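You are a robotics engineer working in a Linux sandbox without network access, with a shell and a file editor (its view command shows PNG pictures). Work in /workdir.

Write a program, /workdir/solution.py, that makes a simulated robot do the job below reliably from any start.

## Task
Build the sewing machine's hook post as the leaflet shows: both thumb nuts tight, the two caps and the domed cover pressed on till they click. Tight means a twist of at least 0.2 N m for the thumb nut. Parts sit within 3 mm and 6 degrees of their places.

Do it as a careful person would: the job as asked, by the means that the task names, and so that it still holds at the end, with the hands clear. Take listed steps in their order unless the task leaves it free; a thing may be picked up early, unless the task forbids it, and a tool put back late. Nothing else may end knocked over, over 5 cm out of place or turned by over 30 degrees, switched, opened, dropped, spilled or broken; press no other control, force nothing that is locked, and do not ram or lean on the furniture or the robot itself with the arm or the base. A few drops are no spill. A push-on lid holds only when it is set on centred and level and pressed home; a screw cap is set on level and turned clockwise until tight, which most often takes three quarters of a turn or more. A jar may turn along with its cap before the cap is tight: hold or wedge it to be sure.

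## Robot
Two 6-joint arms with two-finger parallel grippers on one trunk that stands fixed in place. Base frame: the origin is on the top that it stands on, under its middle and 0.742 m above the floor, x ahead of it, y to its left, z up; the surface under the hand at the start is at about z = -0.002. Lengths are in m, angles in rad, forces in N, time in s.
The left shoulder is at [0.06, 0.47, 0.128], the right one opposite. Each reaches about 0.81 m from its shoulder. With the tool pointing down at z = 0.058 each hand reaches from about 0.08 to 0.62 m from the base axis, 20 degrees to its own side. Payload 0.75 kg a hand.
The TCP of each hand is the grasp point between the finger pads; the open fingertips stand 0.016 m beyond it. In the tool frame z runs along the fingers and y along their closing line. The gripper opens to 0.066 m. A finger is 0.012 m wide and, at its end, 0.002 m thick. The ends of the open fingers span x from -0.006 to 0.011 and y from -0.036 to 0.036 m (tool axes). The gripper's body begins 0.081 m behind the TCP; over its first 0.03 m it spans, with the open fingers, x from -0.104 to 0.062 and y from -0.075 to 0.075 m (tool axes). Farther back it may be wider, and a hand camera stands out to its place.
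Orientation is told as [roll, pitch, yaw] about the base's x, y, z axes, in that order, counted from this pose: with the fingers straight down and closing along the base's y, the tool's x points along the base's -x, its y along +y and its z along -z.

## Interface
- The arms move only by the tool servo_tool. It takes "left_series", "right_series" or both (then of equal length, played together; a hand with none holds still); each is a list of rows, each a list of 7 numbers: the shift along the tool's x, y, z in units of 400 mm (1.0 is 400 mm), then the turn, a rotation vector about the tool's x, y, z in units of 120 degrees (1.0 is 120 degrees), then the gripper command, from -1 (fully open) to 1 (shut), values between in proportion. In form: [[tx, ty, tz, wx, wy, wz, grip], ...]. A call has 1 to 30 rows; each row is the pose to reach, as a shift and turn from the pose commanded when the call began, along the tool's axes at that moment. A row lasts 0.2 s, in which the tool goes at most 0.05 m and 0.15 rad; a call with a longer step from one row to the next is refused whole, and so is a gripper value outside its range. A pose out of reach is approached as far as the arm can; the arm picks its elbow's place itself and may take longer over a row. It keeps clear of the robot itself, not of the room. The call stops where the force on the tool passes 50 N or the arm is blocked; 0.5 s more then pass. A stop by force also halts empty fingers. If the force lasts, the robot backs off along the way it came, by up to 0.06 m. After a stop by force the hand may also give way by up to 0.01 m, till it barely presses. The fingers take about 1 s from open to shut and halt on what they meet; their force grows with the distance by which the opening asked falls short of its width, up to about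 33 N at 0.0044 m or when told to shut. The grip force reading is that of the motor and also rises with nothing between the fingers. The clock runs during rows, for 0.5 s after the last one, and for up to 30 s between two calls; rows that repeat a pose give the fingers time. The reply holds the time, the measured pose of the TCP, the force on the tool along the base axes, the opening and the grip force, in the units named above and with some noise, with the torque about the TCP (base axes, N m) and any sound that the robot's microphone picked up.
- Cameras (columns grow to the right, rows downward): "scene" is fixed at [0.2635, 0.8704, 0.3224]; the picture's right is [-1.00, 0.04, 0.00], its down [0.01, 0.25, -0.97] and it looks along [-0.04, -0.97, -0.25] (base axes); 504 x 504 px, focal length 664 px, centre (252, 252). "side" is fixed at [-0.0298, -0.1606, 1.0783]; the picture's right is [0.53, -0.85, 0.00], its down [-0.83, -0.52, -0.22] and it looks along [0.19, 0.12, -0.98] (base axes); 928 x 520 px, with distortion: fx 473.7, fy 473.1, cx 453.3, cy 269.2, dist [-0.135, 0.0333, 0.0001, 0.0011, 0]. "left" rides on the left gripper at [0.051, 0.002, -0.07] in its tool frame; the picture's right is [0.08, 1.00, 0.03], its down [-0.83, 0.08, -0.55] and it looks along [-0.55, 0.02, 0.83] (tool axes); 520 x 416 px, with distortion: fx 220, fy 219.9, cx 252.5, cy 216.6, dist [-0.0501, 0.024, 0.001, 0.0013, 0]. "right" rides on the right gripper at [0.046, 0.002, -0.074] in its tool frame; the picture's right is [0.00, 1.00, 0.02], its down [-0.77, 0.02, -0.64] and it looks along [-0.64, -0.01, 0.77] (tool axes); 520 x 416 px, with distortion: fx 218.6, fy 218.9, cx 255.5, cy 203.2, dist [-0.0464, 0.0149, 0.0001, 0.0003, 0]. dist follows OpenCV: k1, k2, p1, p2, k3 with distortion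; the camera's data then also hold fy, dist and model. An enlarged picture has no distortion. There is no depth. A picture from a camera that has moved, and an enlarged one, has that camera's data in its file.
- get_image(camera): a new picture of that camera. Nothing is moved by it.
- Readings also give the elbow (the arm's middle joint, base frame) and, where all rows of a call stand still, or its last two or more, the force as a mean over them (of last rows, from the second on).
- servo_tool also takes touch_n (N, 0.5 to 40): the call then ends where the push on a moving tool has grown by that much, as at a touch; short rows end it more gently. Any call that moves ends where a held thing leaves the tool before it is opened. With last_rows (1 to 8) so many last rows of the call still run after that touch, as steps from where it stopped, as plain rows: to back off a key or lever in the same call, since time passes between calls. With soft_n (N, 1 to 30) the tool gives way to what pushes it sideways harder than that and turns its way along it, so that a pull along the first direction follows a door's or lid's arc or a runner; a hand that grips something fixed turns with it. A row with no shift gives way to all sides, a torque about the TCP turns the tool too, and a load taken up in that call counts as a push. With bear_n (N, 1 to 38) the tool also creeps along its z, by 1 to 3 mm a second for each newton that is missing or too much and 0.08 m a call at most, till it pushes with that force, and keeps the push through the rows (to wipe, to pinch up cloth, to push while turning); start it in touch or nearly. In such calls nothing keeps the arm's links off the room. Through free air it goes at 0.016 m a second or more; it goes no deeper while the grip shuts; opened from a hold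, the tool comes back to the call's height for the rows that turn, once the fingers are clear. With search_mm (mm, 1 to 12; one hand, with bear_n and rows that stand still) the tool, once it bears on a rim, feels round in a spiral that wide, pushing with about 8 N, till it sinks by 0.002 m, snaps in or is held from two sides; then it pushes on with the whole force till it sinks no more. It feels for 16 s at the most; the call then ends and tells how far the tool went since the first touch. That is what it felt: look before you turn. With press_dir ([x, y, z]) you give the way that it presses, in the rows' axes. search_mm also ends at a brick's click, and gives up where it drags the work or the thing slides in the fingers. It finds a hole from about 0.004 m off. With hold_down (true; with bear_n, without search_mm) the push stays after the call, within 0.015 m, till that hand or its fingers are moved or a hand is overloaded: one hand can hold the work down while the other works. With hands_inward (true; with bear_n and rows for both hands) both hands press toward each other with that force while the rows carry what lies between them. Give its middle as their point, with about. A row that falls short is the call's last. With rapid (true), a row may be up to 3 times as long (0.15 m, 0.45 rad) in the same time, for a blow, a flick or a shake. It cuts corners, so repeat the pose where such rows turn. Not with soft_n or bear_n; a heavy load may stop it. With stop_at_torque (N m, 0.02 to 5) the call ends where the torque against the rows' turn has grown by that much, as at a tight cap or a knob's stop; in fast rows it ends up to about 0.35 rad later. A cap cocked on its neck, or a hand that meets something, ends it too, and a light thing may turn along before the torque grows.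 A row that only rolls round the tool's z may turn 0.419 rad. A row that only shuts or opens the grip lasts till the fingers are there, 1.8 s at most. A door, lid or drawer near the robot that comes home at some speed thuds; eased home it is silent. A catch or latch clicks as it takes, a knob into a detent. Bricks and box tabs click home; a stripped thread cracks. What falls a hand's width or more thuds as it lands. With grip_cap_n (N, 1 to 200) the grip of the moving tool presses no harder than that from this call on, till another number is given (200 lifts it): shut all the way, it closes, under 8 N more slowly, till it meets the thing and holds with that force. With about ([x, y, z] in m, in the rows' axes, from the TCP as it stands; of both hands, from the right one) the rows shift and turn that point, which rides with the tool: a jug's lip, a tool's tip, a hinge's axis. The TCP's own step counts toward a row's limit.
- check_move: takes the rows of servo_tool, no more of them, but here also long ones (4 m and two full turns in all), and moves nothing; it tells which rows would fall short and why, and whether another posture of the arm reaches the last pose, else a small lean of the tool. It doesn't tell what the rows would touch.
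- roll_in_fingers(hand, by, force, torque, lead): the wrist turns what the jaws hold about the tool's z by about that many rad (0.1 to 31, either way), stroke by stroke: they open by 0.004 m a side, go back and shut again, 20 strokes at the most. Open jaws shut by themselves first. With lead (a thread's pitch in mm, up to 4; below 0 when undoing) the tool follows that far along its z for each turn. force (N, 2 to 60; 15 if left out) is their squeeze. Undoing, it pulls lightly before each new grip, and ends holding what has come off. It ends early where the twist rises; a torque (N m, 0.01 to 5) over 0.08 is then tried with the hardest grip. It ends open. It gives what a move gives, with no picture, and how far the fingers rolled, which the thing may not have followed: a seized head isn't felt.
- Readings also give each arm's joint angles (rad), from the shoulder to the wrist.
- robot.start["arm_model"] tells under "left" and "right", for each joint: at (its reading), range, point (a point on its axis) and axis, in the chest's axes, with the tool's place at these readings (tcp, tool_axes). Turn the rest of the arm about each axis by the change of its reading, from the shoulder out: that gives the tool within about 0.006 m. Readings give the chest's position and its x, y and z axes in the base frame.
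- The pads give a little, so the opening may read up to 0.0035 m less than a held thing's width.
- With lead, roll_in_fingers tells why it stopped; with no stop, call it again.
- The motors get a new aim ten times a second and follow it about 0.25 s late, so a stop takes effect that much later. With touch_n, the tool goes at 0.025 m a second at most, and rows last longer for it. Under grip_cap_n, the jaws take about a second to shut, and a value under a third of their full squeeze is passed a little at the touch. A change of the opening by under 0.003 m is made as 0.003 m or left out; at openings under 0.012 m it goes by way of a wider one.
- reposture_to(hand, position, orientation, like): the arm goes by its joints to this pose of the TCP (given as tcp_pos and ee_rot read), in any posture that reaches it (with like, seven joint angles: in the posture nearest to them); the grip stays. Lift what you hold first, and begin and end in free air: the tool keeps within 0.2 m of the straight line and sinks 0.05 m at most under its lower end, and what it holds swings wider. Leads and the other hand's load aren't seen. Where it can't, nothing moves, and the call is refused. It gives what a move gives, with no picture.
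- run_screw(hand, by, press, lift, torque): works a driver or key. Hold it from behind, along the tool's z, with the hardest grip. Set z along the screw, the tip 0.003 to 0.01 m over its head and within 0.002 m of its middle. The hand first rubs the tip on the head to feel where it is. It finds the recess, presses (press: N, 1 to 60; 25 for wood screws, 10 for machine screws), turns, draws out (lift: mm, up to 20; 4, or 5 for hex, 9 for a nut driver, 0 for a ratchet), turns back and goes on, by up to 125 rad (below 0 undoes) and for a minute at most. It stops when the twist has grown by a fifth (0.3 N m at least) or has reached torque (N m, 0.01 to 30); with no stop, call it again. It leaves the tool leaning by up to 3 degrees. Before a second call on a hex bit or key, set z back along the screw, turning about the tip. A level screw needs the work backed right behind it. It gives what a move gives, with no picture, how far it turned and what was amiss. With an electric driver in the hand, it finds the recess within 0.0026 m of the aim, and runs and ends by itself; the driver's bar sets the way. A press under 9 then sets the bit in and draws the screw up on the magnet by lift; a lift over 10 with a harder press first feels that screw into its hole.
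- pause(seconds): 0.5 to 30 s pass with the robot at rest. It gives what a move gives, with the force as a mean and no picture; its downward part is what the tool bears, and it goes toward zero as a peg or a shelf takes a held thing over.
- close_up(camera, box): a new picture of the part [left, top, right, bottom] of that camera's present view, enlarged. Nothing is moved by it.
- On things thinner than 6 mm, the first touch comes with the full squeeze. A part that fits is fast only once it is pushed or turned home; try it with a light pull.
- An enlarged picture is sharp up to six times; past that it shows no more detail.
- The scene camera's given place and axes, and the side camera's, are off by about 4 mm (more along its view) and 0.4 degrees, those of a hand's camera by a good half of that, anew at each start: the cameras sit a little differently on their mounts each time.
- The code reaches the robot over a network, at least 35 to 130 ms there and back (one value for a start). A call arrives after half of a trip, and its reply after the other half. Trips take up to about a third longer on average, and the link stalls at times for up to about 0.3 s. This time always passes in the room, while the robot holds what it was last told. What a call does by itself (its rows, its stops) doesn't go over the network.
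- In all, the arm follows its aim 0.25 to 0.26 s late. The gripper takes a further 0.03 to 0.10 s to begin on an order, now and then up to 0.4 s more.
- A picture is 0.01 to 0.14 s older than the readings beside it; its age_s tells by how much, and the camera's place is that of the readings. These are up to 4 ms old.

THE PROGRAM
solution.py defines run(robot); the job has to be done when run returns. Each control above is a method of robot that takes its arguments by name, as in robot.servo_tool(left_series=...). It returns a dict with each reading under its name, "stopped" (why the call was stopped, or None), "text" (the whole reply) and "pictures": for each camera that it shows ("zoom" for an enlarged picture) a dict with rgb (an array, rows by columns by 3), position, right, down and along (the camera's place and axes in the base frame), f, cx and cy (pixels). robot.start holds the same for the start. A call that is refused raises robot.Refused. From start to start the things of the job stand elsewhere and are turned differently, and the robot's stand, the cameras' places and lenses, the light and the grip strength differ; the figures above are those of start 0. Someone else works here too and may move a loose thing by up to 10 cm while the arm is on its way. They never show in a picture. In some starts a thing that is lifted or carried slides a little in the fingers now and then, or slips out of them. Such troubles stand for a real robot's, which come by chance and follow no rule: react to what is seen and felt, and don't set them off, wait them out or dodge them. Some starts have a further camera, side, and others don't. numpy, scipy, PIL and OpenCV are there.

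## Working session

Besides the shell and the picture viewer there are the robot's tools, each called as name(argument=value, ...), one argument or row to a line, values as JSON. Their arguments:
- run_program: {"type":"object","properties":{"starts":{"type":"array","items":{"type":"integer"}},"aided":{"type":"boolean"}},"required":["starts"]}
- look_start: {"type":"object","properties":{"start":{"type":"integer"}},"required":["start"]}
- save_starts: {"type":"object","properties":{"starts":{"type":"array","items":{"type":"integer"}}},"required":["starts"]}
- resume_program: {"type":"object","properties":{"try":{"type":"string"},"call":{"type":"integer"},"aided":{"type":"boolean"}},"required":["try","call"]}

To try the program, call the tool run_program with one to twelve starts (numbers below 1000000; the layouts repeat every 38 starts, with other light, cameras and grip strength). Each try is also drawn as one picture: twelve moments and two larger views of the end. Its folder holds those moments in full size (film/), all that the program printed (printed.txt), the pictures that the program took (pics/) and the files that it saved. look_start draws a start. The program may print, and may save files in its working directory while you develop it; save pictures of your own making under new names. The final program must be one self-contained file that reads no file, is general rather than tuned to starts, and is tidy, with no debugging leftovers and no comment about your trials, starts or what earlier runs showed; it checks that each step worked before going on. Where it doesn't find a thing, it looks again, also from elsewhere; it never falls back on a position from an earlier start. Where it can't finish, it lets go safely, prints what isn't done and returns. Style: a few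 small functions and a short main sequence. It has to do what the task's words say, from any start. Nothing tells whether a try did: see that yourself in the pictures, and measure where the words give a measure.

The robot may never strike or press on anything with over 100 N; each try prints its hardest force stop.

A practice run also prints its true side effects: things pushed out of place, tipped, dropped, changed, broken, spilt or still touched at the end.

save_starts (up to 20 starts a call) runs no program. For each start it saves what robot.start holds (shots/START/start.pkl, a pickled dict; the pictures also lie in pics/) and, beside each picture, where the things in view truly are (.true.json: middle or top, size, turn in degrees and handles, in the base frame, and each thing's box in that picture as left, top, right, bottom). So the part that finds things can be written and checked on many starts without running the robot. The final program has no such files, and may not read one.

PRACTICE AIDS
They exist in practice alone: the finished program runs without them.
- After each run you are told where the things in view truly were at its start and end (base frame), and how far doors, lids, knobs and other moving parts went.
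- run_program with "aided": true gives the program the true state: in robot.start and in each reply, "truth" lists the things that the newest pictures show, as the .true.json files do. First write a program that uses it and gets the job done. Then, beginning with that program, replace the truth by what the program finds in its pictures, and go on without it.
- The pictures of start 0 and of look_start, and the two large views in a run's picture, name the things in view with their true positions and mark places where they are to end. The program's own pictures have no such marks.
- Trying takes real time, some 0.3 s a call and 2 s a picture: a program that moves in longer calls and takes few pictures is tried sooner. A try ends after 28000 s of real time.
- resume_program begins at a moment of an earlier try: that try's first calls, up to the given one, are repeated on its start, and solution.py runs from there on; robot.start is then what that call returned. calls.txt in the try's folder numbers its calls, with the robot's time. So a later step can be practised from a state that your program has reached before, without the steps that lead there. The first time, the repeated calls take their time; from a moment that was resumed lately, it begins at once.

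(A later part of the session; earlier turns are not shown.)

run_program(
  starts=[3801,3802,3803,3804,3805,3806,3807,3814,3816,3817],
)

```text
start 3801: the program ran to its end; ended at 2088 s after 1155 calls; force stops 0; side effects: none; picture: runs/038_start3801/film.png
truly, at the start (base frame, m): flanged bush middle [0.34, 0.195, 0.008], turned -110.0 degrees; short feed shaft middle [0.333, -0.281, 0.071], turned -9.0 degrees; flanged bush middle [0.348, 0.047, 0.008], turned 102.0 degrees; long hook shaft middle [0.316, -0.2, 0.081], turned 125.0 degrees; post column middle [0.339, 0.359, 0.054], turned -98.0 degrees; head plate middle [0.473, -0.346, 0.01], turned -175.0 degrees; ball bearing middle [0.173, 0.013, -0.002], turned 21.0 degrees; rotary hook middle [0.157, 0.248, 0.008], turned 49.0 degrees; green bobbin middle [0.37, -0.112, 0.0], turned -14.0 degrees; feed wheel middle [0.19, -0.264, 0.014], turned -99.0 degrees; thumb nut middle [0.23, 0.325, 0.007], turned -144.0 degrees; thumb nut middle [0.229, 0.267, 0.007], turned 60.0 degrees; bobbin cap middle [0.335, -0.416, -0.001], turned -149.0 degrees; needle plate cap middle [0.121, 0.066, 0.002], turned -151.0 degrees; domed cover middle [0.19, 0.375, 0.016], turned 175.0 degrees; leaflet middle [0.544, -0.012, 0.124], turned -90.0 degrees
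truly, at the end (base frame, m): flanged bush middle [0.273, 0.041, 0.019], turned -38.0 degrees; short feed shaft middle [0.273, 0.04, 0.079], turned 75.0 degrees; flanged bush middle [0.275, 0.001, 0.019], turned 14.0 degrees; long hook shaft middle [0.275, 0.0, 0.088], turned 118.0 degrees; post column middle [0.274, 0.021, 0.083], turned -87.0 degrees; head plate middle [0.274, 0.02, 0.153], turned -87.0 degrees; ball bearing middle [0.275, 0.0, 0.157], turned 3.0 degrees; rotary hook middle [0.275, 0.0, 0.175], turned -62.0 degrees; green bobbin middle [0.275, 0.0, 0.178], turned -42.0 degrees; feed wheel middle [0.274, 0.043, 0.17], turned 94.0 degrees; thumb nut middle [0.269, 0.106, 0.045], turned 48.0 degrees; thumb nut middle [0.279, -0.064, 0.045], turned -9.0 degrees; bobbin cap middle [0.275, 0.0, 0.189], turned -174.0 degrees; needle plate cap middle [0.272, 0.043, 0.176], turned -87.0 degrees; domed cover middle [0.275, 0.0, 0.181], turned 109.0 degrees; shaft block middle [0.32, -0.244, 0.01], turned 103.0 degrees

start 3802: the program ran to its end; ended at 7384 s after 3728 calls; force stops 33, the hardest at 62 N; side effects: none; picture: runs/038_start3802/film.png
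truly, at the start (base frame, m): flanged bush middle [0.438, 0.053, 0.01], turned 22.0 degrees; short feed shaft middle [0.456, -0.299, 0.069], turned -13.0 degrees; flanged bush middle [0.211, 0.356, 0.01], turned -82.0 degrees; long hook shaft middle [0.493, -0.368, 0.078], turned 168.0 degrees; post column middle [0.463, 0.406, 0.053], turned -101.0 degrees; head plate middle [0.333, -0.081, 0.012], turned -72.0 degrees; ball bearing middle [0.441, -0.113, 0.0], turned -117.0 degrees; rotary hook middle [0.265, 0.515, 0.01], turned -96.0 degrees; green bobbin middle [0.337, 0.554, 0.002], turned -157.0 degrees; feed wheel middle [0.359, 0.281, 0.015], turned 88.0 degrees; thumb nut middle [0.231, 0.26, 0.009], turned 66.0 degrees; thumb nut middle [0.33, 0.404, 0.009], turned -1.0 degrees; bobbin cap middle [0.169, -0.208, 0.001], turned -92.0 degrees; needle plate cap middle [0.457, 0.124, 0.004], turned 60.0 degrees; domed cover middle [0.265, 0.008, 0.017], turned -137.0 degrees; slotted block middle [0.36, 0.281, 0.004], turned -92.0 degrees
truly, at the end (base frame, m): flanged bush middle [0.355, 0.074, 0.02], turned -44.0 degrees; short feed shaft middle [0.357, 0.111, 0.076], turned 99.0 degrees; flanged bush middle [0.357, 0.111, 0.02], turned 16.0 degrees; long hook shaft middle [0.355, 0.074, 0.085], turned -81.0 degrees; post column middle [0.356, 0.092, 0.08], turned 88.0 degrees; head plate middle [0.333, -0.081, 0.012], turned -72.0 degrees; ball bearing middle [0.441, -0.113, 0.0], turned -117.0 degrees; rotary hook middle [0.265, 0.515, 0.01], turned -96.0 degrees; green bobbin middle [0.337, 0.554, 0.002], turned -157.0 degrees; feed wheel middle [0.359, 0.281, 0.015], turned 88.0 degrees; thumb nut middle [0.445, 0.003, 0.009], turned 106.0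 degrees; thumb nut middle [0.33, 0.404, 0.009], turned -1.0 degrees; bobbin cap middle [0.169, -0.208, 0.001], turned -92.0 degrees; needle plate cap middle [0.457, 0.124, 0.004], turned 60.0 degrees; domed cover middle [0.265, 0.008, 0.017], turned -137.0 degrees; slotted block middle [0.36, 0.281, 0.004], turned -92.0 degrees
the nut does not get tight
the nut does not get tight
the nut does not get tight
the nut does not get tight
the nut does not get tight
the nut does not get tight
the nut could not be fitted; not done: nut, nut, head plate, bearing, hook, bobbin, bobbin cap, wheel, needle cap, dome

start 3803: the program ran to its end; ended at 2323 s after 1373 calls; force stops 1, the hardest at 54 N; side effects: none; picture: runs/038_start3803/film.png
truly, at the start (base frame, m): flanged bush middle [0.168, 0.262, 0.003], turned 69.0 degrees; short feed shaft middle [0.343, 0.28, 0.06], turned -177.0 degrees; flanged bush middle [0.391, 0.004, 0.003], turned 153.0 degrees; long hook shaft middle [0.368, 0.351, 0.068], turned 34.0 degrees; post column middle [0.481, -0.351, 0.044], turned -62.0 degrees; head plate middle [0.423, -0.205, 0.004], turned 16.0 degrees; ball bearing middle [0.157, -0.355, -0.006], turned 7.0 degrees; rotary hook middle [0.21, 0.057, 0.003], turned 39.0 degrees; green bobbin middle [0.231, -0.104, -0.005], turned 86.0 degrees; feed wheel middle [0.172, 0.157, 0.008], turned 121.0 degrees; thumb nut middle [0.256, -0.034, 0.002], turned 143.0 degrees; thumb nut middle [0.18, 0.38, 0.002], turned -56.0 degrees; bobbin cap middle [0.145, -0.118, -0.006], turned -136.0 degrees; needle plate cap middle [0.24, 0.343, -0.003], turned -109.0 degrees; domed cover middle [0.257, -0.217, 0.01], turned 168.0 degrees; leaflet middle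 [0.553, -0.003, 0.121], turned -77.0 degrees
truly, at the end (base frame, m): flanged bush middle [0.299, 0.011, 0.012], turned 177.0 degrees; short feed shaft middle [0.299, 0.011, 0.066], turned -144.0 degrees; flanged bush middle [0.306, -0.024, 0.012], turned -138.0 degrees; long hook shaft middle [0.306, -0.024, 0.075], turned 41.0 degrees; post column middle [0.302, -0.006, 0.07], turned 101.0 degrees; head plate middle [0.303, -0.006, 0.133], turned -79.0 degrees; ball bearing middle [0.306, -0.023, 0.137], turned -141.0 degrees; rotary hook middle [0.306, -0.023, 0.153], turned 73.0 degrees; green bobbin middle [0.305, -0.023, 0.156], turned 170.0 degrees; feed wheel middle [0.298, 0.014, 0.149], turned -79.0 degrees; thumb nut middle [0.317, -0.082, 0.036], turned -140.0 degrees; thumb nut middle [0.287, 0.068, 0.036], turned 14.0 degrees; bobbin cap middle [0.306, -0.023, 0.165], turned -65.0 degrees; needle plate cap middle [0.298, 0.014, 0.154], turned 102.0 degrees; domed cover middle [0.306, -0.023, 0.158], turned -79.0 degrees; shaft block middle [0.348, 0.317, 0.004], turned -109.0 degrees

start 3804: the program ran to its end; ended at 2067 s after 1167 calls; force stops 0; side effects: none; picture: runs/038_start3804/film.png
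truly, at the start (base frame, m): flanged bush middle [0.358, 0.288, 0.008], turned -118.0 degrees; short feed shaft middle [0.306, 0.22, 0.073], turned 4.0 degrees; flanged bush middle [0.337, -0.256, 0.008], turned 6.0 degrees; long hook shaft middle [0.289, 0.304, 0.083], turned 137.0 degrees; post column middle [0.452, -0.351, 0.056], turned -173.0 degrees; head plate middle [-0.052, -0.194, 0.01], turned -26.0 degrees; ball bearing middle [0.351, -0.127, -0.002], turned -151.0 degrees; rotary hook middle [0.14, -0.05, 0.008], turned -180.0 degrees; green bobbin middle [0.037, 0.072, 0.0], turned 92.0 degrees; feed wheel middle [0.22, 0.128, 0.014], turned -88.0 degrees; thumb nut middle [0.161, 0.035, 0.007], turned 54.0 degrees; thumb nut middle [0.408, -0.034, 0.007], turned 64.0 degrees; bobbin cap middle [0.192, -0.215, -0.001], turned -74.0 degrees; needle plate cap middle [0.407, -0.146, 0.002], turned -161.0 degrees; domed cover middle [0.115, -0.206, 0.016], turned -145.0 degrees; shaft block middle [0.298, 0.262, 0.01], turned -79.0 degrees
truly, at the end (base frame, m): flanged bush middle [0.249, -0.03, 0.019], turned -14.0 degrees; short feed shaft middle [0.249, -0.03, 0.081], turned -64.0 degrees; flanged bush middle [0.255, -0.07, 0.019], turned 143.0 degrees; long hook shaft middle [0.255, -0.07, 0.091], turned 53.0 degrees; post column middle [0.252, -0.05, 0.086], turned -81.0 degrees; head plate middle [0.251, -0.05, 0.157], turned -80.0 degrees; ball bearing middle [0.254, -0.07, 0.161], turned 103.0 degrees; rotary hook middle [0.254, -0.07, 0.18], turned 148.0 degrees; green bobbin middle [0.254, -0.069, 0.183], turned 143.0 degrees; feed wheel middle [0.248, -0.027, 0.175], turned 100.0 degrees; thumb nut middle [0.237, 0.037, 0.046], turned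 -150.0 degrees; thumb nut middle [0.266, -0.136, 0.046], turned 30.0 degrees; bobbin cap middle [0.254, -0.07, 0.194], turned 16.0 degrees; needle plate cap middle [0.248, -0.026, 0.181], turned -81.0 degrees; domed cover middle [0.255, -0.07, 0.186], turned -66.0 degrees; shaft block middle [0.295, 0.265, 0.01], turned -78.0 degrees

start 3805: the program ran to its end; ended at 2111 s after 1201 calls; force stops 0; side effects: none; picture: runs/038_start3805/film.png
truly, at the start (base frame, m): flanged bush middle [0.289, 0.169, 0.014], turned 24.0 degrees; short feed shaft middle [0.445, -0.295, 0.077], turned 173.0 degrees; flanged bush middle [0.225, -0.048, 0.014], turned 111.0 degrees; long hook shaft middle [0.425, -0.214, 0.087], turned -13.0 degrees; post column middle [0.496, 0.363, 0.06], turned -100.0 degrees; head plate middle [0.477, -0.079, 0.015], turned 82.0 degrees; ball bearing middle [0.266, 0.006, 0.003], turned 64.0 degrees; rotary hook middle [0.238, 0.192, 0.014], turned -176.0 degrees; green bobbin middle [0.323, -0.351, 0.005], turned -32.0 degrees; feed wheel middle [0.289, -0.129, 0.019], turned 1.0 degrees; thumb nut middle [0.47, 0.131, 0.013], turned -172.0 degrees; thumb nut middle [0.338, 0.418, 0.013], turned 159.0 degrees; bobbin cap middle [0.094, -0.057, 0.004], turned 62.0 degrees; needle plate cap middle [0.48, 0.19, 0.007], turned 29.0 degrees; domed cover middle [0.211, 0.11, 0.021], turned 78.0 degrees; slotted block middle [0.289, -0.131, 0.007], turned -179.0 degrees
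truly, at the end (base frame, m): flanged bush middle [0.359, 0.068, 0.024], turned -55.0 degrees; short feed shaft middle [0.358, 0.107, 0.084], turned -167.0 degrees; flanged bush middle [0.358, 0.107, 0.024], turned 153.0 degrees; long hook shaft middle [0.358, 0.068, 0.094], turned -43.0 degrees; post column middle [0.358, 0.087, 0.089], turned -90.0 degrees; head plate middle [0.358, 0.087, 0.159], turned -90.0 degrees; ball bearing middle [0.358, 0.068, 0.164], turned 34.0 degrees; rotary hook middle [0.358, 0.068, 0.181], turned 66.0 degrees; feed wheel middle [0.359, 0.11, 0.176], turned 90.0 degrees; thumb nut middle [0.359, 0.002, 0.05], turned 29.0 degrees; thumb nut middle [0.359, 0.174, 0.05], turned -156.0 degrees; bobbin cap middle [0.358, 0.068, 0.195], turned -171.0 degrees; needle plate cap middle [0.358, 0.11, 0.182], turned -90.0 degrees; domed cover middle [0.358, 0.067, 0.188], turned 74.0 degrees; shaft block middle [0.428, -0.257, 0.015], turned 104.0 degrees; slotted block middle [0.287, -0.129, 0.007], turned -178.0 degrees
the nut is not where it was

start 3806: the program ran to its end; ended at 2050 s after 1133 calls; force stops 1, the hardest at 50 N; side effects: none; picture: runs/038_start3806/film.png
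truly, at the start (base frame, m): flanged bush middle [0.198, 0.105, 0.005], turned -167.0 degrees; short feed shaft middle [0.417, -0.274, 0.065], turned -140.0 degrees; flanged bush middle [0.179, -0.016, 0.005], turned -178.0 degrees; long hook shaft middle [0.339, -0.269, 0.074], turned 166.0 degrees; post column middle [0.366, 0.26, 0.049], turned -98.0 degrees; head plate middle [0.174, -0.283, 0.007], turned 22.0 degrees; ball bearing middle [0.361, -0.128, -0.005], turned 24.0 degrees; rotary hook middle [0.096, -0.291, 0.005], turned -53.0 degrees; green bobbin middle [0.245, 0.52, -0.003], turned -177.0 degrees; feed wheel middle [0.183, 0.267, 0.01], turned 78.0 degrees; thumb nut middle [0.27, 0.428, 0.004], turned 33.0 degrees; thumb nut middle [0.064, 0.213, 0.004], turned 55.0 degrees; bobbin cap middle [0.323, -0.011, -0.004], turned 150.0 degrees; needle plate cap middle [-0.047, -0.095, -0.001], turned -116.0 degrees; domed cover middle [0.113, -0.008, 0.013], turned -26.0 degrees; shaft block middle [0.378, -0.272, 0.007], turned -3.0 degrees
truly, at the end (base frame, m): flanged bush middle [0.25, 0.08, 0.015], turned 84.0 degrees; short feed shaft middle [0.251, 0.118, 0.072], turned -52.0 degrees; flanged bush middle [0.251, 0.118, 0.015], turned 102.0 degrees; long hook shaft middle [0.25, 0.08, 0.081], turned -171.0 degrees; post column middle [0.25, 0.099, 0.076], turned -92.0 degrees; head plate middle [0.25, 0.099, 0.142], turned -91.0 degrees; ball bearing middle [0.25, 0.08, 0.146], turned 147.0 degrees; rotary hook middle [0.25, 0.08, 0.163], turned 173.0 degrees; green bobbin middle [0.25, 0.08, 0.166], turned -24.0 degrees; feed wheel middle [0.252, 0.121, 0.158], turned -92.0 degrees; thumb nut middle [0.254, 0.18, 0.04], turned 102.0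 degrees; thumb nut middle [0.247, 0.018, 0.04], turned 8.0 degrees; bobbin cap middle [0.25, 0.08, 0.176], turned 95.0 degrees; needle plate cap middle [0.251, 0.121, 0.164], turned -92.0 degrees; domed cover middle [0.25, 0.08, 0.168], turned -77.0 degrees; shaft block middle [0.369, -0.277, 0.007], turned -4.0 degrees

start 3807: the program ran to its end; ended at 2247 s after 1275 calls; force stops 0; side effects: none; picture: runs/038_start3807/film.png
truly, at the start (base frame, m): flanged bush middle [0.218, 0.249, 0.014], turned -26.0 degrees; short feed shaft middle [0.463, 0.208, 0.078], turned 86.0 degrees; flanged bush middle [0.485, 0.444, 0.014], turned 51.0 degrees; long hook shaft middle [0.485, 0.289, 0.087], turned 118.0 degrees; post column middle [0.356, -0.17, 0.06], turned 71.0 degrees; head plate middle [0.26, -0.374, 0.016], turned -172.0 degrees; ball bearing middle [-0.002, -0.256, 0.004], turned -126.0 degrees; rotary hook middle [0.4, 0.03, 0.014], turned -2.0 degrees; green bobbin middle [0.191, 0.125, 0.006], turned 77.0 degrees; feed wheel middle [0.324, 0.304, 0.02], turned 112.0 degrees; thumb nut middle [0.241, -0.238, 0.013], turned -167.0 degrees; thumb nut middle [0.265, 0.113, 0.013], turned -141.0 degrees; bobbin cap middle [0.131, -0.023, 0.005], turned -2.0 degrees; needle plate cap middle [0.369, 0.461, 0.008], turned 148.0 degrees; domed cover middle [0.121, -0.095, 0.022], turned -70.0 degrees; slotted block middle [0.326, 0.305, 0.007], turned -71.0 degrees
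truly, at the end (base frame, m): flanged bush middle [0.32, 0.043, 0.025], turned -133.0 degrees; short feed shaft middle [0.33, 0.081, 0.085], turned 37.0 degrees; flanged bush middle [0.33, 0.081, 0.025], turned 42.0 degrees; long hook shaft middle [0.32, 0.043, 0.095], turned 82.0 degrees; post column middle [0.324, 0.062, 0.09], turned 76.0 degrees; head plate middle [0.324, 0.062, 0.159], turned -104.0 degrees; ball bearing middle [0.319, 0.043, 0.164], turned 89.0 degrees; rotary hook middle [0.32, 0.043, 0.182], turned -58.0 degrees; green bobbin middle [0.32, 0.042, 0.185], turned -17.0 degrees; feed wheel middle [0.331, 0.084, 0.177], turned -105.0 degrees; thumb nut middle [0.346, 0.145, 0.051], turned 147.0 degrees; thumb nut middle [0.303, -0.021, 0.051], turned -152.0 degrees; bobbin cap middle [0.32, 0.043, 0.196], turned 78.0 degrees; needle plate cap middle [0.33, 0.085, 0.183], turned 76.0 degrees; domed cover middle [0.319, 0.043, 0.188], turned -75.0 degrees; slotted block middle [0.322, 0.308, 0.007], turned -69.0 degrees

start 3814: the program ran to its end; ended at 2192 s after 1280 calls; force stops 0; side effects: none; picture: runs/038_start3814/film.png
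truly, at the start (base frame, m): flanged bush middle [0.367, 0.463, 0.01], turned 48.0 degrees; short feed shaft middle [0.429, 0.177, 0.07], turned -122.0 degrees; flanged bush middle [0.116, 0.072, 0.01], turned 20.0 degrees; long hook shaft middle [0.414, 0.254, 0.079], turned 149.0 degrees; post column middle [0.449, -0.287, 0.053], turned -19.0 degrees; head plate middle [0.262, -0.155, 0.012], turned -69.0 degrees; ball bearing middle [0.467, -0.045, 0.001], turned 47.0 degrees; rotary hook middle [0.4, -0.034, 0.01], turned -11.0 degrees; green bobbin middle [0.363, 0.408, 0.003], turned 173.0 degrees; feed wheel middle [0.292, 0.26, 0.016], turned -71.0 degrees; thumb nut middle [0.221, 0.076, 0.009], turned -171.0 degrees; thumb nut middle [0.075, 0.243, 0.009], turned 22.0 degrees; bobbin cap middle [0.281, -0.043, 0.002], turned -71.0 degrees; needle plate cap middle [0.402, -0.142, 0.004], turned 41.0 degrees; domed cover middle [0.171, -0.109, 0.018], turned -124.0 degrees; slotted block middle [0.294, 0.26, 0.004], turned -74.0 degrees
truly, at the end (base frame, m): flanged bush middle [0.33, 0.067, 0.02], turned -81.0 degrees; short feed shaft middle [0.33, 0.067, 0.076], turned -176.0 degrees; flanged bush middle [0.333, 0.03, 0.02], turned -61.0 degrees; long hook shaft middle [0.333, 0.03, 0.085], turned 129.0 degrees; post column middle [0.332, 0.049, 0.081], turned 94.0 degrees; head plate middle [0.332, 0.049, 0.146], turned -86.0 degrees; ball bearing middle [0.333, 0.031, 0.15], turned 50.0 degrees; rotary hook middle [0.333, 0.03, 0.167], turned -154.0 degrees; green bobbin middle [0.333, 0.03, 0.17], turned -147.0 degrees; feed wheel middle [0.33, 0.07, 0.162], turned -85.0 degrees; thumb nut middle [0.338, -0.031, 0.045], turned 125.0 degrees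; thumb nut middle [0.325, 0.128, 0.045], turned 165.0 degrees; bobbin cap middle [0.333, 0.03, 0.18], turned -16.0 degrees; needle plate cap middle [0.33, 0.07, 0.168], turned 94.0 degrees; domed cover middle [0.333, 0.03, 0.173], turned -91.0 degrees; slotted block middle [0.29, 0.264, 0.004], turned -71.0 degrees
the bush is not where it was

start 3816: the program ran to its end; ended at 2041 s after 1174 calls; force stops 1, the hardest at 52 N; side effects: none; picture: runs/038_start3816/film.png
truly, at the start (base frame, m): flanged bush middle [0.419, 0.014, 0.009], turned 90.0 degrees; short feed shaft middle [0.462, 0.227, 0.07], turned -42.0 degrees; flanged bush middle [0.209, -0.01, 0.009], turned -158.0 degrees; long hook shaft middle [0.445, 0.306, 0.079], turned -17.0 degrees; post column middle [0.587, -0.355, 0.053], turned 46.0 degrees; head plate middle [0.411, -0.297, 0.01], turned 92.0 degrees; ball bearing middle [0.395, -0.223, -0.001], turned -122.0 degrees; rotary hook middle [0.222, -0.237, 0.009], turned 80.0 degrees; green bobbin middle [0.437, -0.437, 0.001], turned 84.0 degrees; feed wheel middle [0.386, 0.187, 0.014], turned 81.0 degrees; thumb nut middle [0.328, 0.119, 0.008], turned 131.0 degrees; thumb nut middle [0.431, 0.112, 0.008], turned -89.0 degrees; bobbin cap middle [0.374, 0.353, 0.0], turned 15.0 degrees; needle plate cap middle [0.488, -0.204, 0.003], turned 168.0 degrees; domed cover middle [0.335, -0.229, 0.016], turned 165.0 degrees; slotted block middle [0.388, 0.187, 0.002], turned -99.0 degrees
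truly, at the end (base frame, m): flanged bush middle [0.37, -0.064, 0.019], turned 167.0 degrees; short feed shaft middle [0.368, -0.025, 0.077], turned -95.0 degrees; flanged bush middle [0.368, -0.025, 0.019], turned 161.0 degrees; long hook shaft middle [0.37, -0.063, 0.086], turned -97.0 degrees; post column middle [0.369, -0.044, 0.081], turned 94.0 degrees; head plate middle [0.369, -0.044, 0.148], turned -86.0 degrees; ball bearing middle [0.37, -0.063, 0.152], turned 135.0 degrees; rotary hook middle [0.37, -0.063, 0.17], turned -170.0 degrees; green bobbin middle [0.37, -0.063, 0.173], turned -146.0 degrees; feed wheel middle [0.368, -0.022, 0.165], turned -86.0 degrees; thumb nut middle [0.363, 0.038, 0.044], turned 17.0 degrees; thumb nut middle [0.374, -0.127, 0.044], turned -163.0 degrees; bobbin cap middle [0.37, -0.063, 0.183], turned 47.0 degrees; needle plate cap middle [0.368, -0.022, 0.17], turned -86.0 degrees; domed cover middle [0.37, -0.063, 0.175], turned -85.0 degrees; shaft block middle [0.449, 0.271, 0.01], turned -76.0 degrees

start 3817: the program ran to its end; ended at 1988 s after 1145 calls; force stops 1, the hardest at 53 N; side effects: none; picture: runs/038_start3817/film.png
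truly, at the start (base frame, m): flanged bush middle [0.275, 0.185, 0.003], turned -45.0 degrees; short feed shaft middle [0.47, 0.174, 0.061], turned 134.0 degrees; flanged bush middle [0.312, 0.238, 0.003], turned 151.0 degrees; long hook shaft middle [0.457, 0.099, 0.07], turned 126.0 degrees; post column middle [0.364, -0.478, 0.045], turned -9.0 degrees; head plate middle [0.159, -0.106, 0.005], turned 93.0 degrees; ball bearing middle [0.22, -0.271, -0.006], turned -35.0 degrees; rotary hook middle [0.146, -0.313, 0.003], turned -154.0 degrees; green bobbin middle [0.101, 0.016, -0.004], turned -150.0 degrees; feed wheel middle [0.369, 0.143, 0.008], turned 33.0 degrees; thumb nut middle [0.251, 0.247, 0.002], turned -165.0 degrees; thumb nut middle [0.352, 0.063, 0.002], turned -117.0 degrees; bobbin cap middle [0.3, -0.31, -0.005], turned 16.0 degrees; needle plate cap middle [0.549, 0.252, -0.003], turned 1.0 degrees; domed cover middle [0.32, -0.188, 0.01], turned 162.0 degrees; slotted block middle [0.37, 0.142, -0.003], turned -147.0 degrees
truly, at the end (base frame, m): flanged bush middle [0.278, -0.084, 0.013], turned -166.0 degrees; short feed shaft middle [0.288, -0.049, 0.068], turned 70.0 degrees; flanged bush middle [0.288, -0.049, 0.013], turned -145.0 degrees; long hook shaft middle [0.279, -0.084, 0.077], turned 94.0 degrees; post column middle [0.283, -0.066, 0.072], turned 75.0 degrees; head plate middle [0.284, -0.066, 0.136], turned -104.0 degrees; ball bearing middle [0.279, -0.084, 0.14], turned 76.0 degrees; rotary hook middle [0.279, -0.084, 0.157], turned 50.0 degrees; green bobbin middle [0.279, -0.084, 0.16], turned -59.0 degrees; feed wheel middle [0.289, -0.045, 0.153], turned 76.0 degrees; thumb nut middle [0.303, 0.009, 0.037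], turned -18.0 degrees; thumb nut middle [0.264, -0.143, 0.037], turned -115.0 degrees; bobbin cap middle [0.279, -0.084, 0.17], turned -66.0 degrees; needle plate cap middle [0.289, -0.045, 0.158], turned -104.0 degrees; domed cover middle [0.279, -0.084, 0.162], turned -75.0 degrees; slotted block middle [0.366, 0.147, -0.003], turned -146.0 degrees
```

```bash
cd /workdir && ls runs | tail -15 && ls runs/038_start3802 && ls runs/038_start3802/film | head -20 && ls runs/038_start3802/pics | wc -l && cat runs/038_start3802/printed.txt | head -60
```

```text
037_start89
037_start95
037_start96
037_start97
037_start99
038_start3801
038_start3802
038_start3803
038_start3804
038_start3805
038_start3806
038_start3807
038_start3814
038_start3816
038_start3817
calls.txt
film
film.png
pics
printed.txt
solution.py
00_0s.png
01_154s.png
02_332s.png
03_788s.png
04_1334s.png
05_1820s.png
06_2754s.png
07_3567s.png
08_4388s.png
09_5394s.png
10_6295s.png
11_7384s.png
496
the nut does not get tight
the nut does not get tight
the nut does not get tight
the nut does not get tight
the nut does not get tight
the nut does not get tight
the nut could not be fitted; not done: nut, nut, head plate, bearing, hook, bobbin, bobbin cap, wheel, needle cap, dome
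```

```bash
cd /workdir && cat dev/src/k_work.py && cat dev/m_main.py
```

```text
# ---------------------------------------------------------------- taking and placing

def locate(bench, arm, thing, least):
    """Measure a loose thing's pose from close by; it may lean on something."""
    def best_near(start):
        guesses = [nudge(start, np.r_[0, 0, 0, Z * a * DEG]) for a in (0, -5, 5)]
        guesses = [start] + [guess for _, guess in sweep(view, thing.shape, guesses, reach, 4, others, keep=2)]
        return max((fit_on_table(view, thing.shape, guess, others, 6) for guess in guesses), key=lambda m: m.quality)

    others = [MATS, *(t.body for t in bench.known if t is not thing)]
    view = arm.look(thing.body.corners, 25)
    reach = 14 * MM * view.f / norm(view.eye - thing.middle)
    match = best_near(thing.pose)
    for other in (best_near(turned.pose) for turned in lookalikes(thing)):
        DBG.log('reverse', thing.name, match.quality, other.quality)  #D
        if other.quality > max(match.quality + 0.08, 0.55):
            thing.pose = other.pose
            raise Trouble(f"the {thing.name} lies another way round")
    if thing.handled:
        leaning = fit_on_table(view, thing.shape, match.pose, others, 10, spread(5, 6))
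        match = leaning if leaning.quality > match.quality + 0.05 else match
    DBG.log('pre', thing.name, match.quality, gap(match.pose, thing.pose) * 1e3); DBG.pic('pre', view, [thing.shape.moved(match.pose)], others); DBG.keep('pre', view, name=thing.name, pose=match.pose, scale=bench.scale)  #D
    if match.quality < least:
        bench.mirages.append(replace(thing))
        raise Lost(thing, "is not where it was")
    thing.pose = match.pose if thing.name not in ROUND else nudge(thing.pose, np.r_[
        (match.pose - thing.pose)[:3, 3], swing(thing.pose[:3, 2], match.pose[:3, 2])])


def take(bench, arm, thing, grip, width):
    """Pick a thing up, after a last look at where it is."""
    take_turn(bench, arm)
    hold, arm.jaws = inv(thing.pose) @ grip, min(width + 12 * MM, WIDE)
    travel(bench, arm, raised(grip, 45 * MM))
    for height, least in (45 * MM, 0.4), (22 * MM, 0.45):
        arm.settle(raised(thing.pose @ hold, height), 4 * MM)
        locate(bench, arm, thing, least)
    thing.handled, thing.astray = True, False
    arm.settle(raised(thing.pose @ hold, 15 * MM), 2 * MM, PAD)
    arm.settle(thing.pose @ hold, 0.8 * MM, PAD, 1.2 * MM)
    arm.set_jaws(0)
    DBG.log('gripped', arm.opening * 1e3, width * 1e3, gap(arm.hand, thing.pose @ hold) * 1e3)  #D
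    if abs(arm.opening + MM - width) > 4 * MM:
        raise Trouble(f"the fingers missed the {thing.name}")
    arm.load, arm.grasp, arm.held_width = thing, inv(arm.hand) @ thing.pose, arm.opening
    arm.grasp[1, 3] = inv(hold)[1, 3]
    arm.slide(raised(arm.hand, thing.rise + 25 * MM), 8 * MM)
    see_load(arm, arm.look(carry(arm.hand @ arm.grasp, thing.shape.corners), 20))


def see_load(arm, view, others=()):
    """Measure how the load sits between the fingers, unless it is hidden; it may have slid or swung about the pads."""
    shape, pad = arm.load.shape.moved(pose(-PAD) @ arm.grasp), arm.hand @ pose(PAD)
    if view.misses(shape.moved(pad), others):
        DBG.log('pick', 'HIDDEN')  #D
        return
    doubt = spread([1.5, 0.3, 1.5], [0.5, 2, 0.5])
    match = fit([view], shape, pad, doubt, others, blur=10)
    if match.quality < 0.6:
        guesses = [pad @ pose([x * MM, 0, z * MM], Y * a * DEG)
                   for x in (-4, 0, 4) for z in (-4, 0, 4, 8) for a in range(-32, 33, 4)]
        for _, guess in sweep(view, shape, guesses, 8, 4, plane=view.camera[:3, 2]):
            other = fit([view], shape, guess, doubt, others)
            match = other if other.quality > max(match.quality + 0.08, 0.5) else match
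    DBG.log('load', match.quality, gap(inv(pad) @ match.pose, np.eye(4)) * 1e3); DBG.pic('load', view, [shape.moved(match.pose), *others]); DBG.keep('load', view, name=arm.load.name, hand=arm.hand, grasp=arm.grasp, fix=arm.fix)  #D
    arm.grasp = inv(arm.hand) @ match.pose @ pose(-PAD) @ arm.grasp


def align(bench, arm, body, host):
    """Correct the poses of the hand, its load and the host by a picture of the work around a body."""
    held = [arm.load.shape.moved(arm.hand @ arm.grasp)] if arm.load else []
    view = arm.look(np.concatenate([shape.corners for shape in [body, *held]]), 45)
    work = sum((t.body for t in bench.built[1:]), bench.built[0].body)
    pivot = pose([*body.corners.mean(0)[:2], body.corners[:, 2].min()])
    shape, start, screens = work.moved(inv(pivot)), arm.fix @ pivot, held or [body]
    match = fit([view], shape, start, spread([1, 1, 0.3], [0.02, 0.02, 0.15]), screens, blur=10)
    if match.quality < 0.5:
        for shift in np.array([X, -X, Y, -Y, Z, -Z]) * 3.5 * MM:
            other = fit([view], shape, pose(shift) @ start, spread(2, 0.3), screens, blur=16)
            match = other if other.quality > max(match.quality, 0.65) and other.length > 500 else match
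        DBG.log('wide', match.quality, match.length) if match.quality else 0  #D
    DBG.log('align', match.quality, gap(match.pose, arm.fix @ pivot) * 1e3)  #D
    if match.quality > 0.4:
        arm.fix = pivot @ inv(match.pose) @ arm.fix
        view.camera = arm.hand @ arm.mount
    if host is not bench.built[0]:
        rest = [t.body for t in bench.built if t is not host] + screens
        match = fit([view], host.shape, host.pose, spread([0.3, 0.3, 0.01], [0.01, 0.01, 0.3]), rest)
        DBG.log('host', host.name, match.quality, gap(match.pose, host.pose) * 1e3)  #D
        host.pose = match.pose if match.quality > 0.5 else host.pose
    if held:
        see_load(arm, view, [work])
    return view, work


def sink(arm, tip, target, push, guided=np.inf, floor=-4 * MM):
    """Lower a frame that rides with the hand, circling a little, until it clicks, bears or is down to the floor.

    It bears with the given force only once it is within the guided height of the target.
    """
    phases, wrist = np.arange(1, 9) / 8, pose(-arm.links[2] * Z)
    circle = np.c_[np.cos(8 * phases), np.sin(8 * phases), 0 * phases] * np.sin(np.pi * phases)[:, None]
    free, level, wound, idle = arm.lag, (arm.hand @ tip)[2, 3], 0.0, np.clip(arm.force[2], 0, 8)
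    for _ in range(60):
        now = arm.hand @ tip
        left = now[2, 3] - target[2, 3]
        DBG.log('  sink', gap(target, now) * 1e3, arm.force, arm.reply[arm.side + '_ft_torque'], arm.lag * 1e3)  #D
        if wound and arm.force[2] > idle + max(push * (left < guided), 5) or left < floor or arm.clicked:
            break
        more = max(now[2, 3] - level - 3 * MM, 0) - wound
        wound += more
        goal = arm.trimmed(raised(target, left) @ inv(tip), tip[:3, 3]) @ tip
        step = 0.6 * gap(goal, now) + more * arm.give(tip[:3, 3])
        if arm.force[2] > 20:
            step[:2] += 0.1 * MM * (arm.force - np.clip(arm.force, -6, 6))[:2]
        step[2] = -3 * MM - min(wound / 3, 4 * MM)
        level += step[2]
        wobbles = [wrist @ pose(turn=0.008 * (wound > 0) * turn) @ inv(wrist) for turn in circle]
        if not arm.send([nudge(now, step * share) @ inv(tip) @ wobble for share, wobble in zip(phases, wobbles)]):
            break
    if wound:
        arm.send([arm.hand] * 6, lag=free)
        DBG.log('  relaxed', gap(target, arm.hand @ tip) * 1e3, arm.force)  #D


def insert(bench, arm, place, host, seat):
    """Let the load down into its seat on the host, trying around the seat's middle if it catches."""
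    body = arm.load.shape.moved(host.pose @ seat)

    def hover(height, slack, aside=np.eye(4)):
        arm.settle(raised(aside @ host.pose @ seat @ inv(arm.grasp), height), slack, arm.grasp[:3, 3])

    align(bench, arm, body, host)
    hover(place.rise + 10 * MM, 2 * MM)
    for attempt in range(7):
        hover(place.gate + 8 * MM, 2 * MM)
        align(bench, arm, body, host)
        aside = pose(turns(Z, 2.4 * attempt) @ X * 1.2 * MM * (attempt > 1))
        hover(place.gate + 3 * MM, 0.6 * MM, aside)
        sink(arm, arm.grasp, aside @ host.pose @ seat, min(place.push + 3 * attempt, FIRM),
             place.gate - 2.5 * MM, -4 * MM if place.push else place.drop)
        align(bench, arm, body, host)
        left = (arm.hand @ arm.grasp - place.pose)[2, 3]
        DBG.log('left', left * 1e3)  #D
        if arm.clicked or left < place.drop + (2.2 + 0.25 * attempt) * MM:
            return
        DBG.shot('stuck', place.pose[:3, 3])  #D
    raise Trouble(f"the {arm.load.name} does not go in")


def put(bench, arm, place):
    """Bring the load over its place, let it down into it and let go."""
    thing, host, grip = arm.load, place.host or bench.built[0], inv(arm.grasp)
    ways = np.min([effort(bench, arm, thing, replace(place, drop=place.drop + extra * MM), grip[None], arm.opening)
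                   + extra / 2 for extra in (0, 2, 6)], axis=0)
    if np.isinf(ways.min()):
        raise Trouble(f"the {thing.name} sits badly in the fingers")
    seat = inv(host.pose) @ place.pose @ HANDLING[thing.name][0][ways.argmin()]
    travel(bench, arm, raised(host.pose @ seat @ grip, place.rise + HOVER))
    try:
        insert(bench, arm, place, host, seat)
    except Lost:  # it may well have dropped into its place; the next look tells
        thing.pose = host.pose @ seat
        DBG.log('pick', 'LOST OVER PLACE')  #D
    thing.rise = place.rise
    let_go(bench, arm)


def rise_clear(arm, obstacles, opening):
    """Go straight up until the hand, opened so far, and its load are clear of the obstacles."""
    load = arm.load and arm.load.shape.moved(arm.grasp)
    for _ in range(9):
        if clearance(arm, arm.solve(arm.hand), obstacles, opening, load) < 8 * MM:
            arm.slide(raised(arm.hand, 20 * MM), 8 * MM)


def let_go(bench, arm):
    """Open the fingers a little and lift the hand off."""
    if arm.load:
        arm.unload()
    arm.set_jaws(arm.opening + 11 * MM)
    arm.slide(raised(arm.hand, 40 * MM), 8 * MM)
    rise_clear(arm, [t.body for t in bench.built], WIDE - 12 * MM)
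    arm.set_jaws(WIDE)


def offset(bench, thing, place):
    """How far a part that was put in its place stands above it; None if it does not show there."""
    highest = np.clip((thing.pose - place.pose)[2, 3], 0, place.gate)
    view, work = align(bench, bench.active, thing.shape.moved(raised(place.pose, highest / 2)), place.host)
    guesses = [thing.pose] + [raised(place.pose, height) for height in np.arange(0, highest + MM, 3 * MM)]
    if thing.name == "bearing":
        cocks = turns(Z, np.arange(6)) @ X * 16 * DEG
        guesses += [nudge(guess, np.r_[0, 0, 0, cock]) for guess in guesses[2:] for cock in cocks]
    match = max((fit_on_table(view, thing.shape, guess, [work], 10, spread([0.4, 0.4, 3], 1.5)) for guess in guesses),
                key=lambda m: m.quality)
    miss, least = gap(match.pose, place.pose), 0.38 if thing.name == "nut" else 0.55
    DBG.log('CHECK', thing.name, match.quality, match.length, miss[:3] * 1e3, swing(match.pose[:3, 2], place.pose[:3, 2]) / DEG, view.visible(thing.shape.moved(match.pose), [work]).sum() / (1 + view.visible(thing.shape.moved(match.pose)).sum())); DBG.pic('check', view, [thing.shape.moved(match.pose), work]); DBG.keep('check', view, name=thing.name, pose=thing.pose, place=place.pose)  #D
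    hidden = view.misses(thing.shape.moved(match.pose), [work])
    if hidden or match.quality < least or norm(miss[:2]) > 4 * MM or miss[2] < -3 * MM:
        return None
    thing.pose, thing.astray = match.pose, False
    return miss[2]


def is_down(bench, thing, place, allowed=2.5 * MM):
    """Whether a part stands no higher than allowed in its place, seen from other sides if there is doubt."""
    heights = []
    for _ in range(4):
        if (height := offset(bench, thing, place)) is not None:
            heights.append(height)
            if not allowed < height < allowed + 3 * MM:
                break
        hands = vantages(bench, bench.active, [thing.middle] * 300, 0.15, 0.22, 10 * DEG)
        for hand in hands[hands[:, 2, 2] > -0.85][:1]:
            travel(bench, bench.active, hand)
    if not (heights or thing.stuck):
        raise Lost(thing, "is not in its place")
    return min(heights, default=allowed) < allowed


# ---------------------------------------------------------------- pressing and turning

def press(bench, thing, place, aside):
    """Press on a part with the fingertips, so far aside of its middle, and toward its high side if it is cocked."""
    arm, hand, tip = plan_press(bench, thing, place)
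    take_turn(bench, arm)
    travel(bench, arm, raised(hand, 35 * MM))
    height = max(offset(bench, thing, place) or (thing.pose - place.pose)[2, 3], 0)
    across = np.cross(Z, hand[:3, 1])
    hand = pose(across * np.clip(aside - 15 * MM * across @ thing.pose[:3, 2], -3.5 * MM, 3.5 * MM)) @ hand
    arm.set_jaws(PRESS_SPAN * bench.scale)
    arm.settle(raised(hand, height + 8 * MM), 2 * MM, tip)
    align(bench, arm, thing.body, place.host)
    arm.settle(raised(hand, height + 4 * MM), 0.8 * MM, tip)
    sink(arm, pose(tip), hand @ pose(tip), FIRM + 12)
    DBG.log('pressed', arm.clicked, arm.opening * 1e3)  #D
    arm.slide(raised(arm.hand, 30 * MM), 8 * MM)
    arm.set_jaws(WIDE)


def press_home(bench, thing, place):
    """Press a cap until it clicks, or a part that sits tight until it is seen to be down."""
    for aside in np.array([0, 0, 1.5, -1.5, 3, -3]) * MM:
        press(bench, thing, place, aside)
        if bench.clicked or thing.stuck and is_down(bench, thing, place):
            return
    raise Trouble(f"the {thing.name} does not go home")


def tighten(bench, nut, place):
    """Screw a nut down stroke by stroke until it resists with more than the twist that is asked for, and then some."""
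    arm, hands = plan_stroke(bench, nut, place)
    take_turn(bench, arm)
    arm.set_jaws(45 * MM)
    travel(bench, arm, raised(hands[0], 30 * MM))
    height, stops = 6 * MM, 0
    for stroke in range(90):
        if stroke % 5 == 0 or stops:
            height = np.clip(offset(bench, nut, place) or height, 0, 8 * MM)
        last = stops >= 2 and height < min(1 + stops, 5) * MM
        arm.settle(raised(hands[0], height), 2 * MM, PAD)
        free = arm.lag
        arm.set_jaws(0)
        swept, limit = (hands[1:4], 1.8 * TIGHT) if last else (hands[1:], 1.05 * TIGHT)
        arm.send(raised(swept, height - 2 * MM), lag=free, stop_at_torque=limit)
        stops = (stops + 1) * ("torque grew" in arm.reply["text"])
        DBG.log('twist', stroke, stops, -np.array(arm.reply[arm.side + "_ft_torque"]) @ arm.hand[:3, 2], arm.opening * 1e3)  #D
        arm.send([arm.hand] * 2, lag=free)
        if last:
            return let_go(bench, arm)
        arm.set_jaws(45 * MM)
        reached = norm(hands - arm.hand, axis=(1, 2)).argmin()
        arm.send(raised(hands[reached::-1], height + 2 * MM), lag=free)
    raise Trouble("the nut does not get tight")


# ---------------------------------------------------------------- the job

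@dataclass
class Step:
    """A step of the leaflet: a part, what bears it, its place on the plate (mm), and how it goes in."""
    name: str
    host: str
    x: float
    z: float
    gate: float
    drop: float = 0
    rise: float = 0
    push: float = 8
    fasten: object = None

    def seat(self, bench):
        turn = Y * np.pi / 2 * (self.name == "wheel")
        return bench.origin @ pose(np.array([self.x, 0, self.z]) * MM * bench.scale, turn)

    def place(self, bench):
        size, seat = MM * bench.scale, self.seat(bench)
        host = nearest(bench.built, self.host, seat)
        return Place(host.pose @ inv(host.seat) @ seat, max(self.gate, self.rise) * size, self.drop * size,
                     self.gate * size, self.push, host)


STEPS = [
    Step("bush", "plate", 19, 11, gate=18, drop=2),
    Step("bush", "plate", -19, 11, gate=18, drop=2),
    Step("long shaft", "bush", 19, 14, gate=24, drop=2),
    Step("short shaft", "bush", -19, 14, gate=24, drop=2),
    Step("column", "plate", 0, 29, gate=20, drop=1, rise=140),
    Step("nut", "plate", 82, 35.5, gate=14, drop=9.5, fasten=tighten),
    Step("nut", "plate", -82, 35.5, gate=14, drop=9.5, fasten=tighten),
    Step("head plate", "column", 0, 138, gate=30.5),
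    Step("bearing", "head plate", 19, 154, gate=16, drop=14, push=12, fasten=press_home),
    Step("hook", "bearing", 19, 161.5, gate=7),
    Step("bobbin", "hook", 19, 172.5, gate=16, drop=4.5, push=0),
    Step("bobbin cap", "hook", 19, 183.5, gate=5, drop=1.5, push=14, fasten=press_home),
    Step("wheel", "head plate", -22, 170, gate=11, drop=4),
    Step("needle cap", "head plate", -22, 170.4, gate=13, drop=1.5, push=FIRM, fasten=press_home),
    Step("dome", "head plate", 19, 154, gate=38.5, drop=2, push=FIRM, fasten=press_home),
]


def nearest(things, name, seat):
    return min((t for t in things if t.name == name), key=lambda t: norm((t.pose - seat)[:3, 3]))


def fetch(bench, thing, goal):
    """Bring a thing into its place, by way of the table if no one grip will do."""
    for _ in range(5):
        arm, grip, width, place = plan(bench, thing, goal)
        bench.letdowns.append(grip)
        take(bench, arm, thing, grip, width)
        put(bench, arm, place)
        bench.letdowns.pop()
        if place is goal:
            return
    raise Trouble(f"the {thing.name} cannot be brought to its place")


def install(bench, step):
    """Set a part in its place, check it and make it fast."""
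    thing, place = nearest(bench.loose, step.name, step.seat(bench)), step.place(bench)
    if not (thing.stuck or bench.clicked):
        fetch(bench, thing, place)
        place = step.place(bench)
        if not (bench.clicked or is_down(bench, thing, place, 2.5 * MM + (place.drop + MM if step.fasten else 0))):
            raise Trouble(f"the {step.name} is not seated")
        thing.stuck = step.name in ("nut", "bearing")
    if step.fasten and not bench.clicked:
        step.fasten(bench, thing, place)
    thing.pose, thing.seat = step.place(bench).pose, step.seat(bench)
    bench.loose.remove(thing)
    bench.built.append(thing)


def put_aside(bench, arm):
    """Draw what the hand holds straight up out of the work, and put it down on the table."""
    rise_clear(arm, bench.obstacles(arm, [arm.load]), arm.opening)
    places = [replace(place, drop=3 * MM) for place in free_places(bench, arm.load)]
    places.append(Place(arm.load.pose, arm.load.rise))
    put(bench, arm, min(places, key=lambda p: effort(bench, arm, arm.load, p, inv(arm.grasp)[None], arm.opening).min()))


def free_hands(bench):
    for arm in bench.arms:
        try:
            if arm.load and not arm.clicked:
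                put_aside(bench, arm)
        finally:
            if arm.jaws < WIDE:
                let_go(bench, arm)


def persist(bench, step):
    """Work at a step until it is done, looking anew for a part that has gone astray."""
    for arm in bench.arms:
        arm.clicked = False
    for _ in range(6):
        try:
            free_hands(bench)
            survey(bench)
            return install(bench, step)
        except Trouble as trouble:
            print(trouble)
            DBG.log('TROUBLE', trouble, traceback.format_exc().split('\n')[-6:-3]); DBG.shot('trouble', bench.origin[:3, 3], 1.5); DBG.where(step.name)  #D
            if bench.unseen:
                break
    raise Trouble(f"the {step.name} could not be fitted")


def prepare(bench):
    if RESUME: return  #D
    calibrate(bench)
    names = [step.name for step in STEPS] + ["shaft block", "wheel block"]
    bench.loose = [Thing(name, bench.shape(name), bench.origin, astray=True) for name in names]
    survey(bench)


def withdraw(bench):
    """Leave the bench with both hands empty and clear."""
    for action in free_hands, take_turn:
        try:
            action(bench)
        except Trouble as trouble:
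            print(trouble)


def run(robot):
    robot = DBG.wrap(robot)  #D
    bench, steps = Bench(robot), list(STEPS)
    if RESUME: bench, first = load_state(robot, RESUME); steps = steps[first:]  #D
    try:
        prepare(bench)
        while steps:
            save_state(bench, len(STEPS) - len(steps))  #D
            persist(bench, steps[0])
            steps.pop(0)
    except (Trouble, ValueError) as trouble:
        print(f"{trouble}; not done:", ", ".join(step.name for step in steps))
    except Exception: print(traceback.format_exc()[-500:]); DBG.log(traceback.format_exc())  #D
    withdraw(bench)
    DBG.dump()  #D
```

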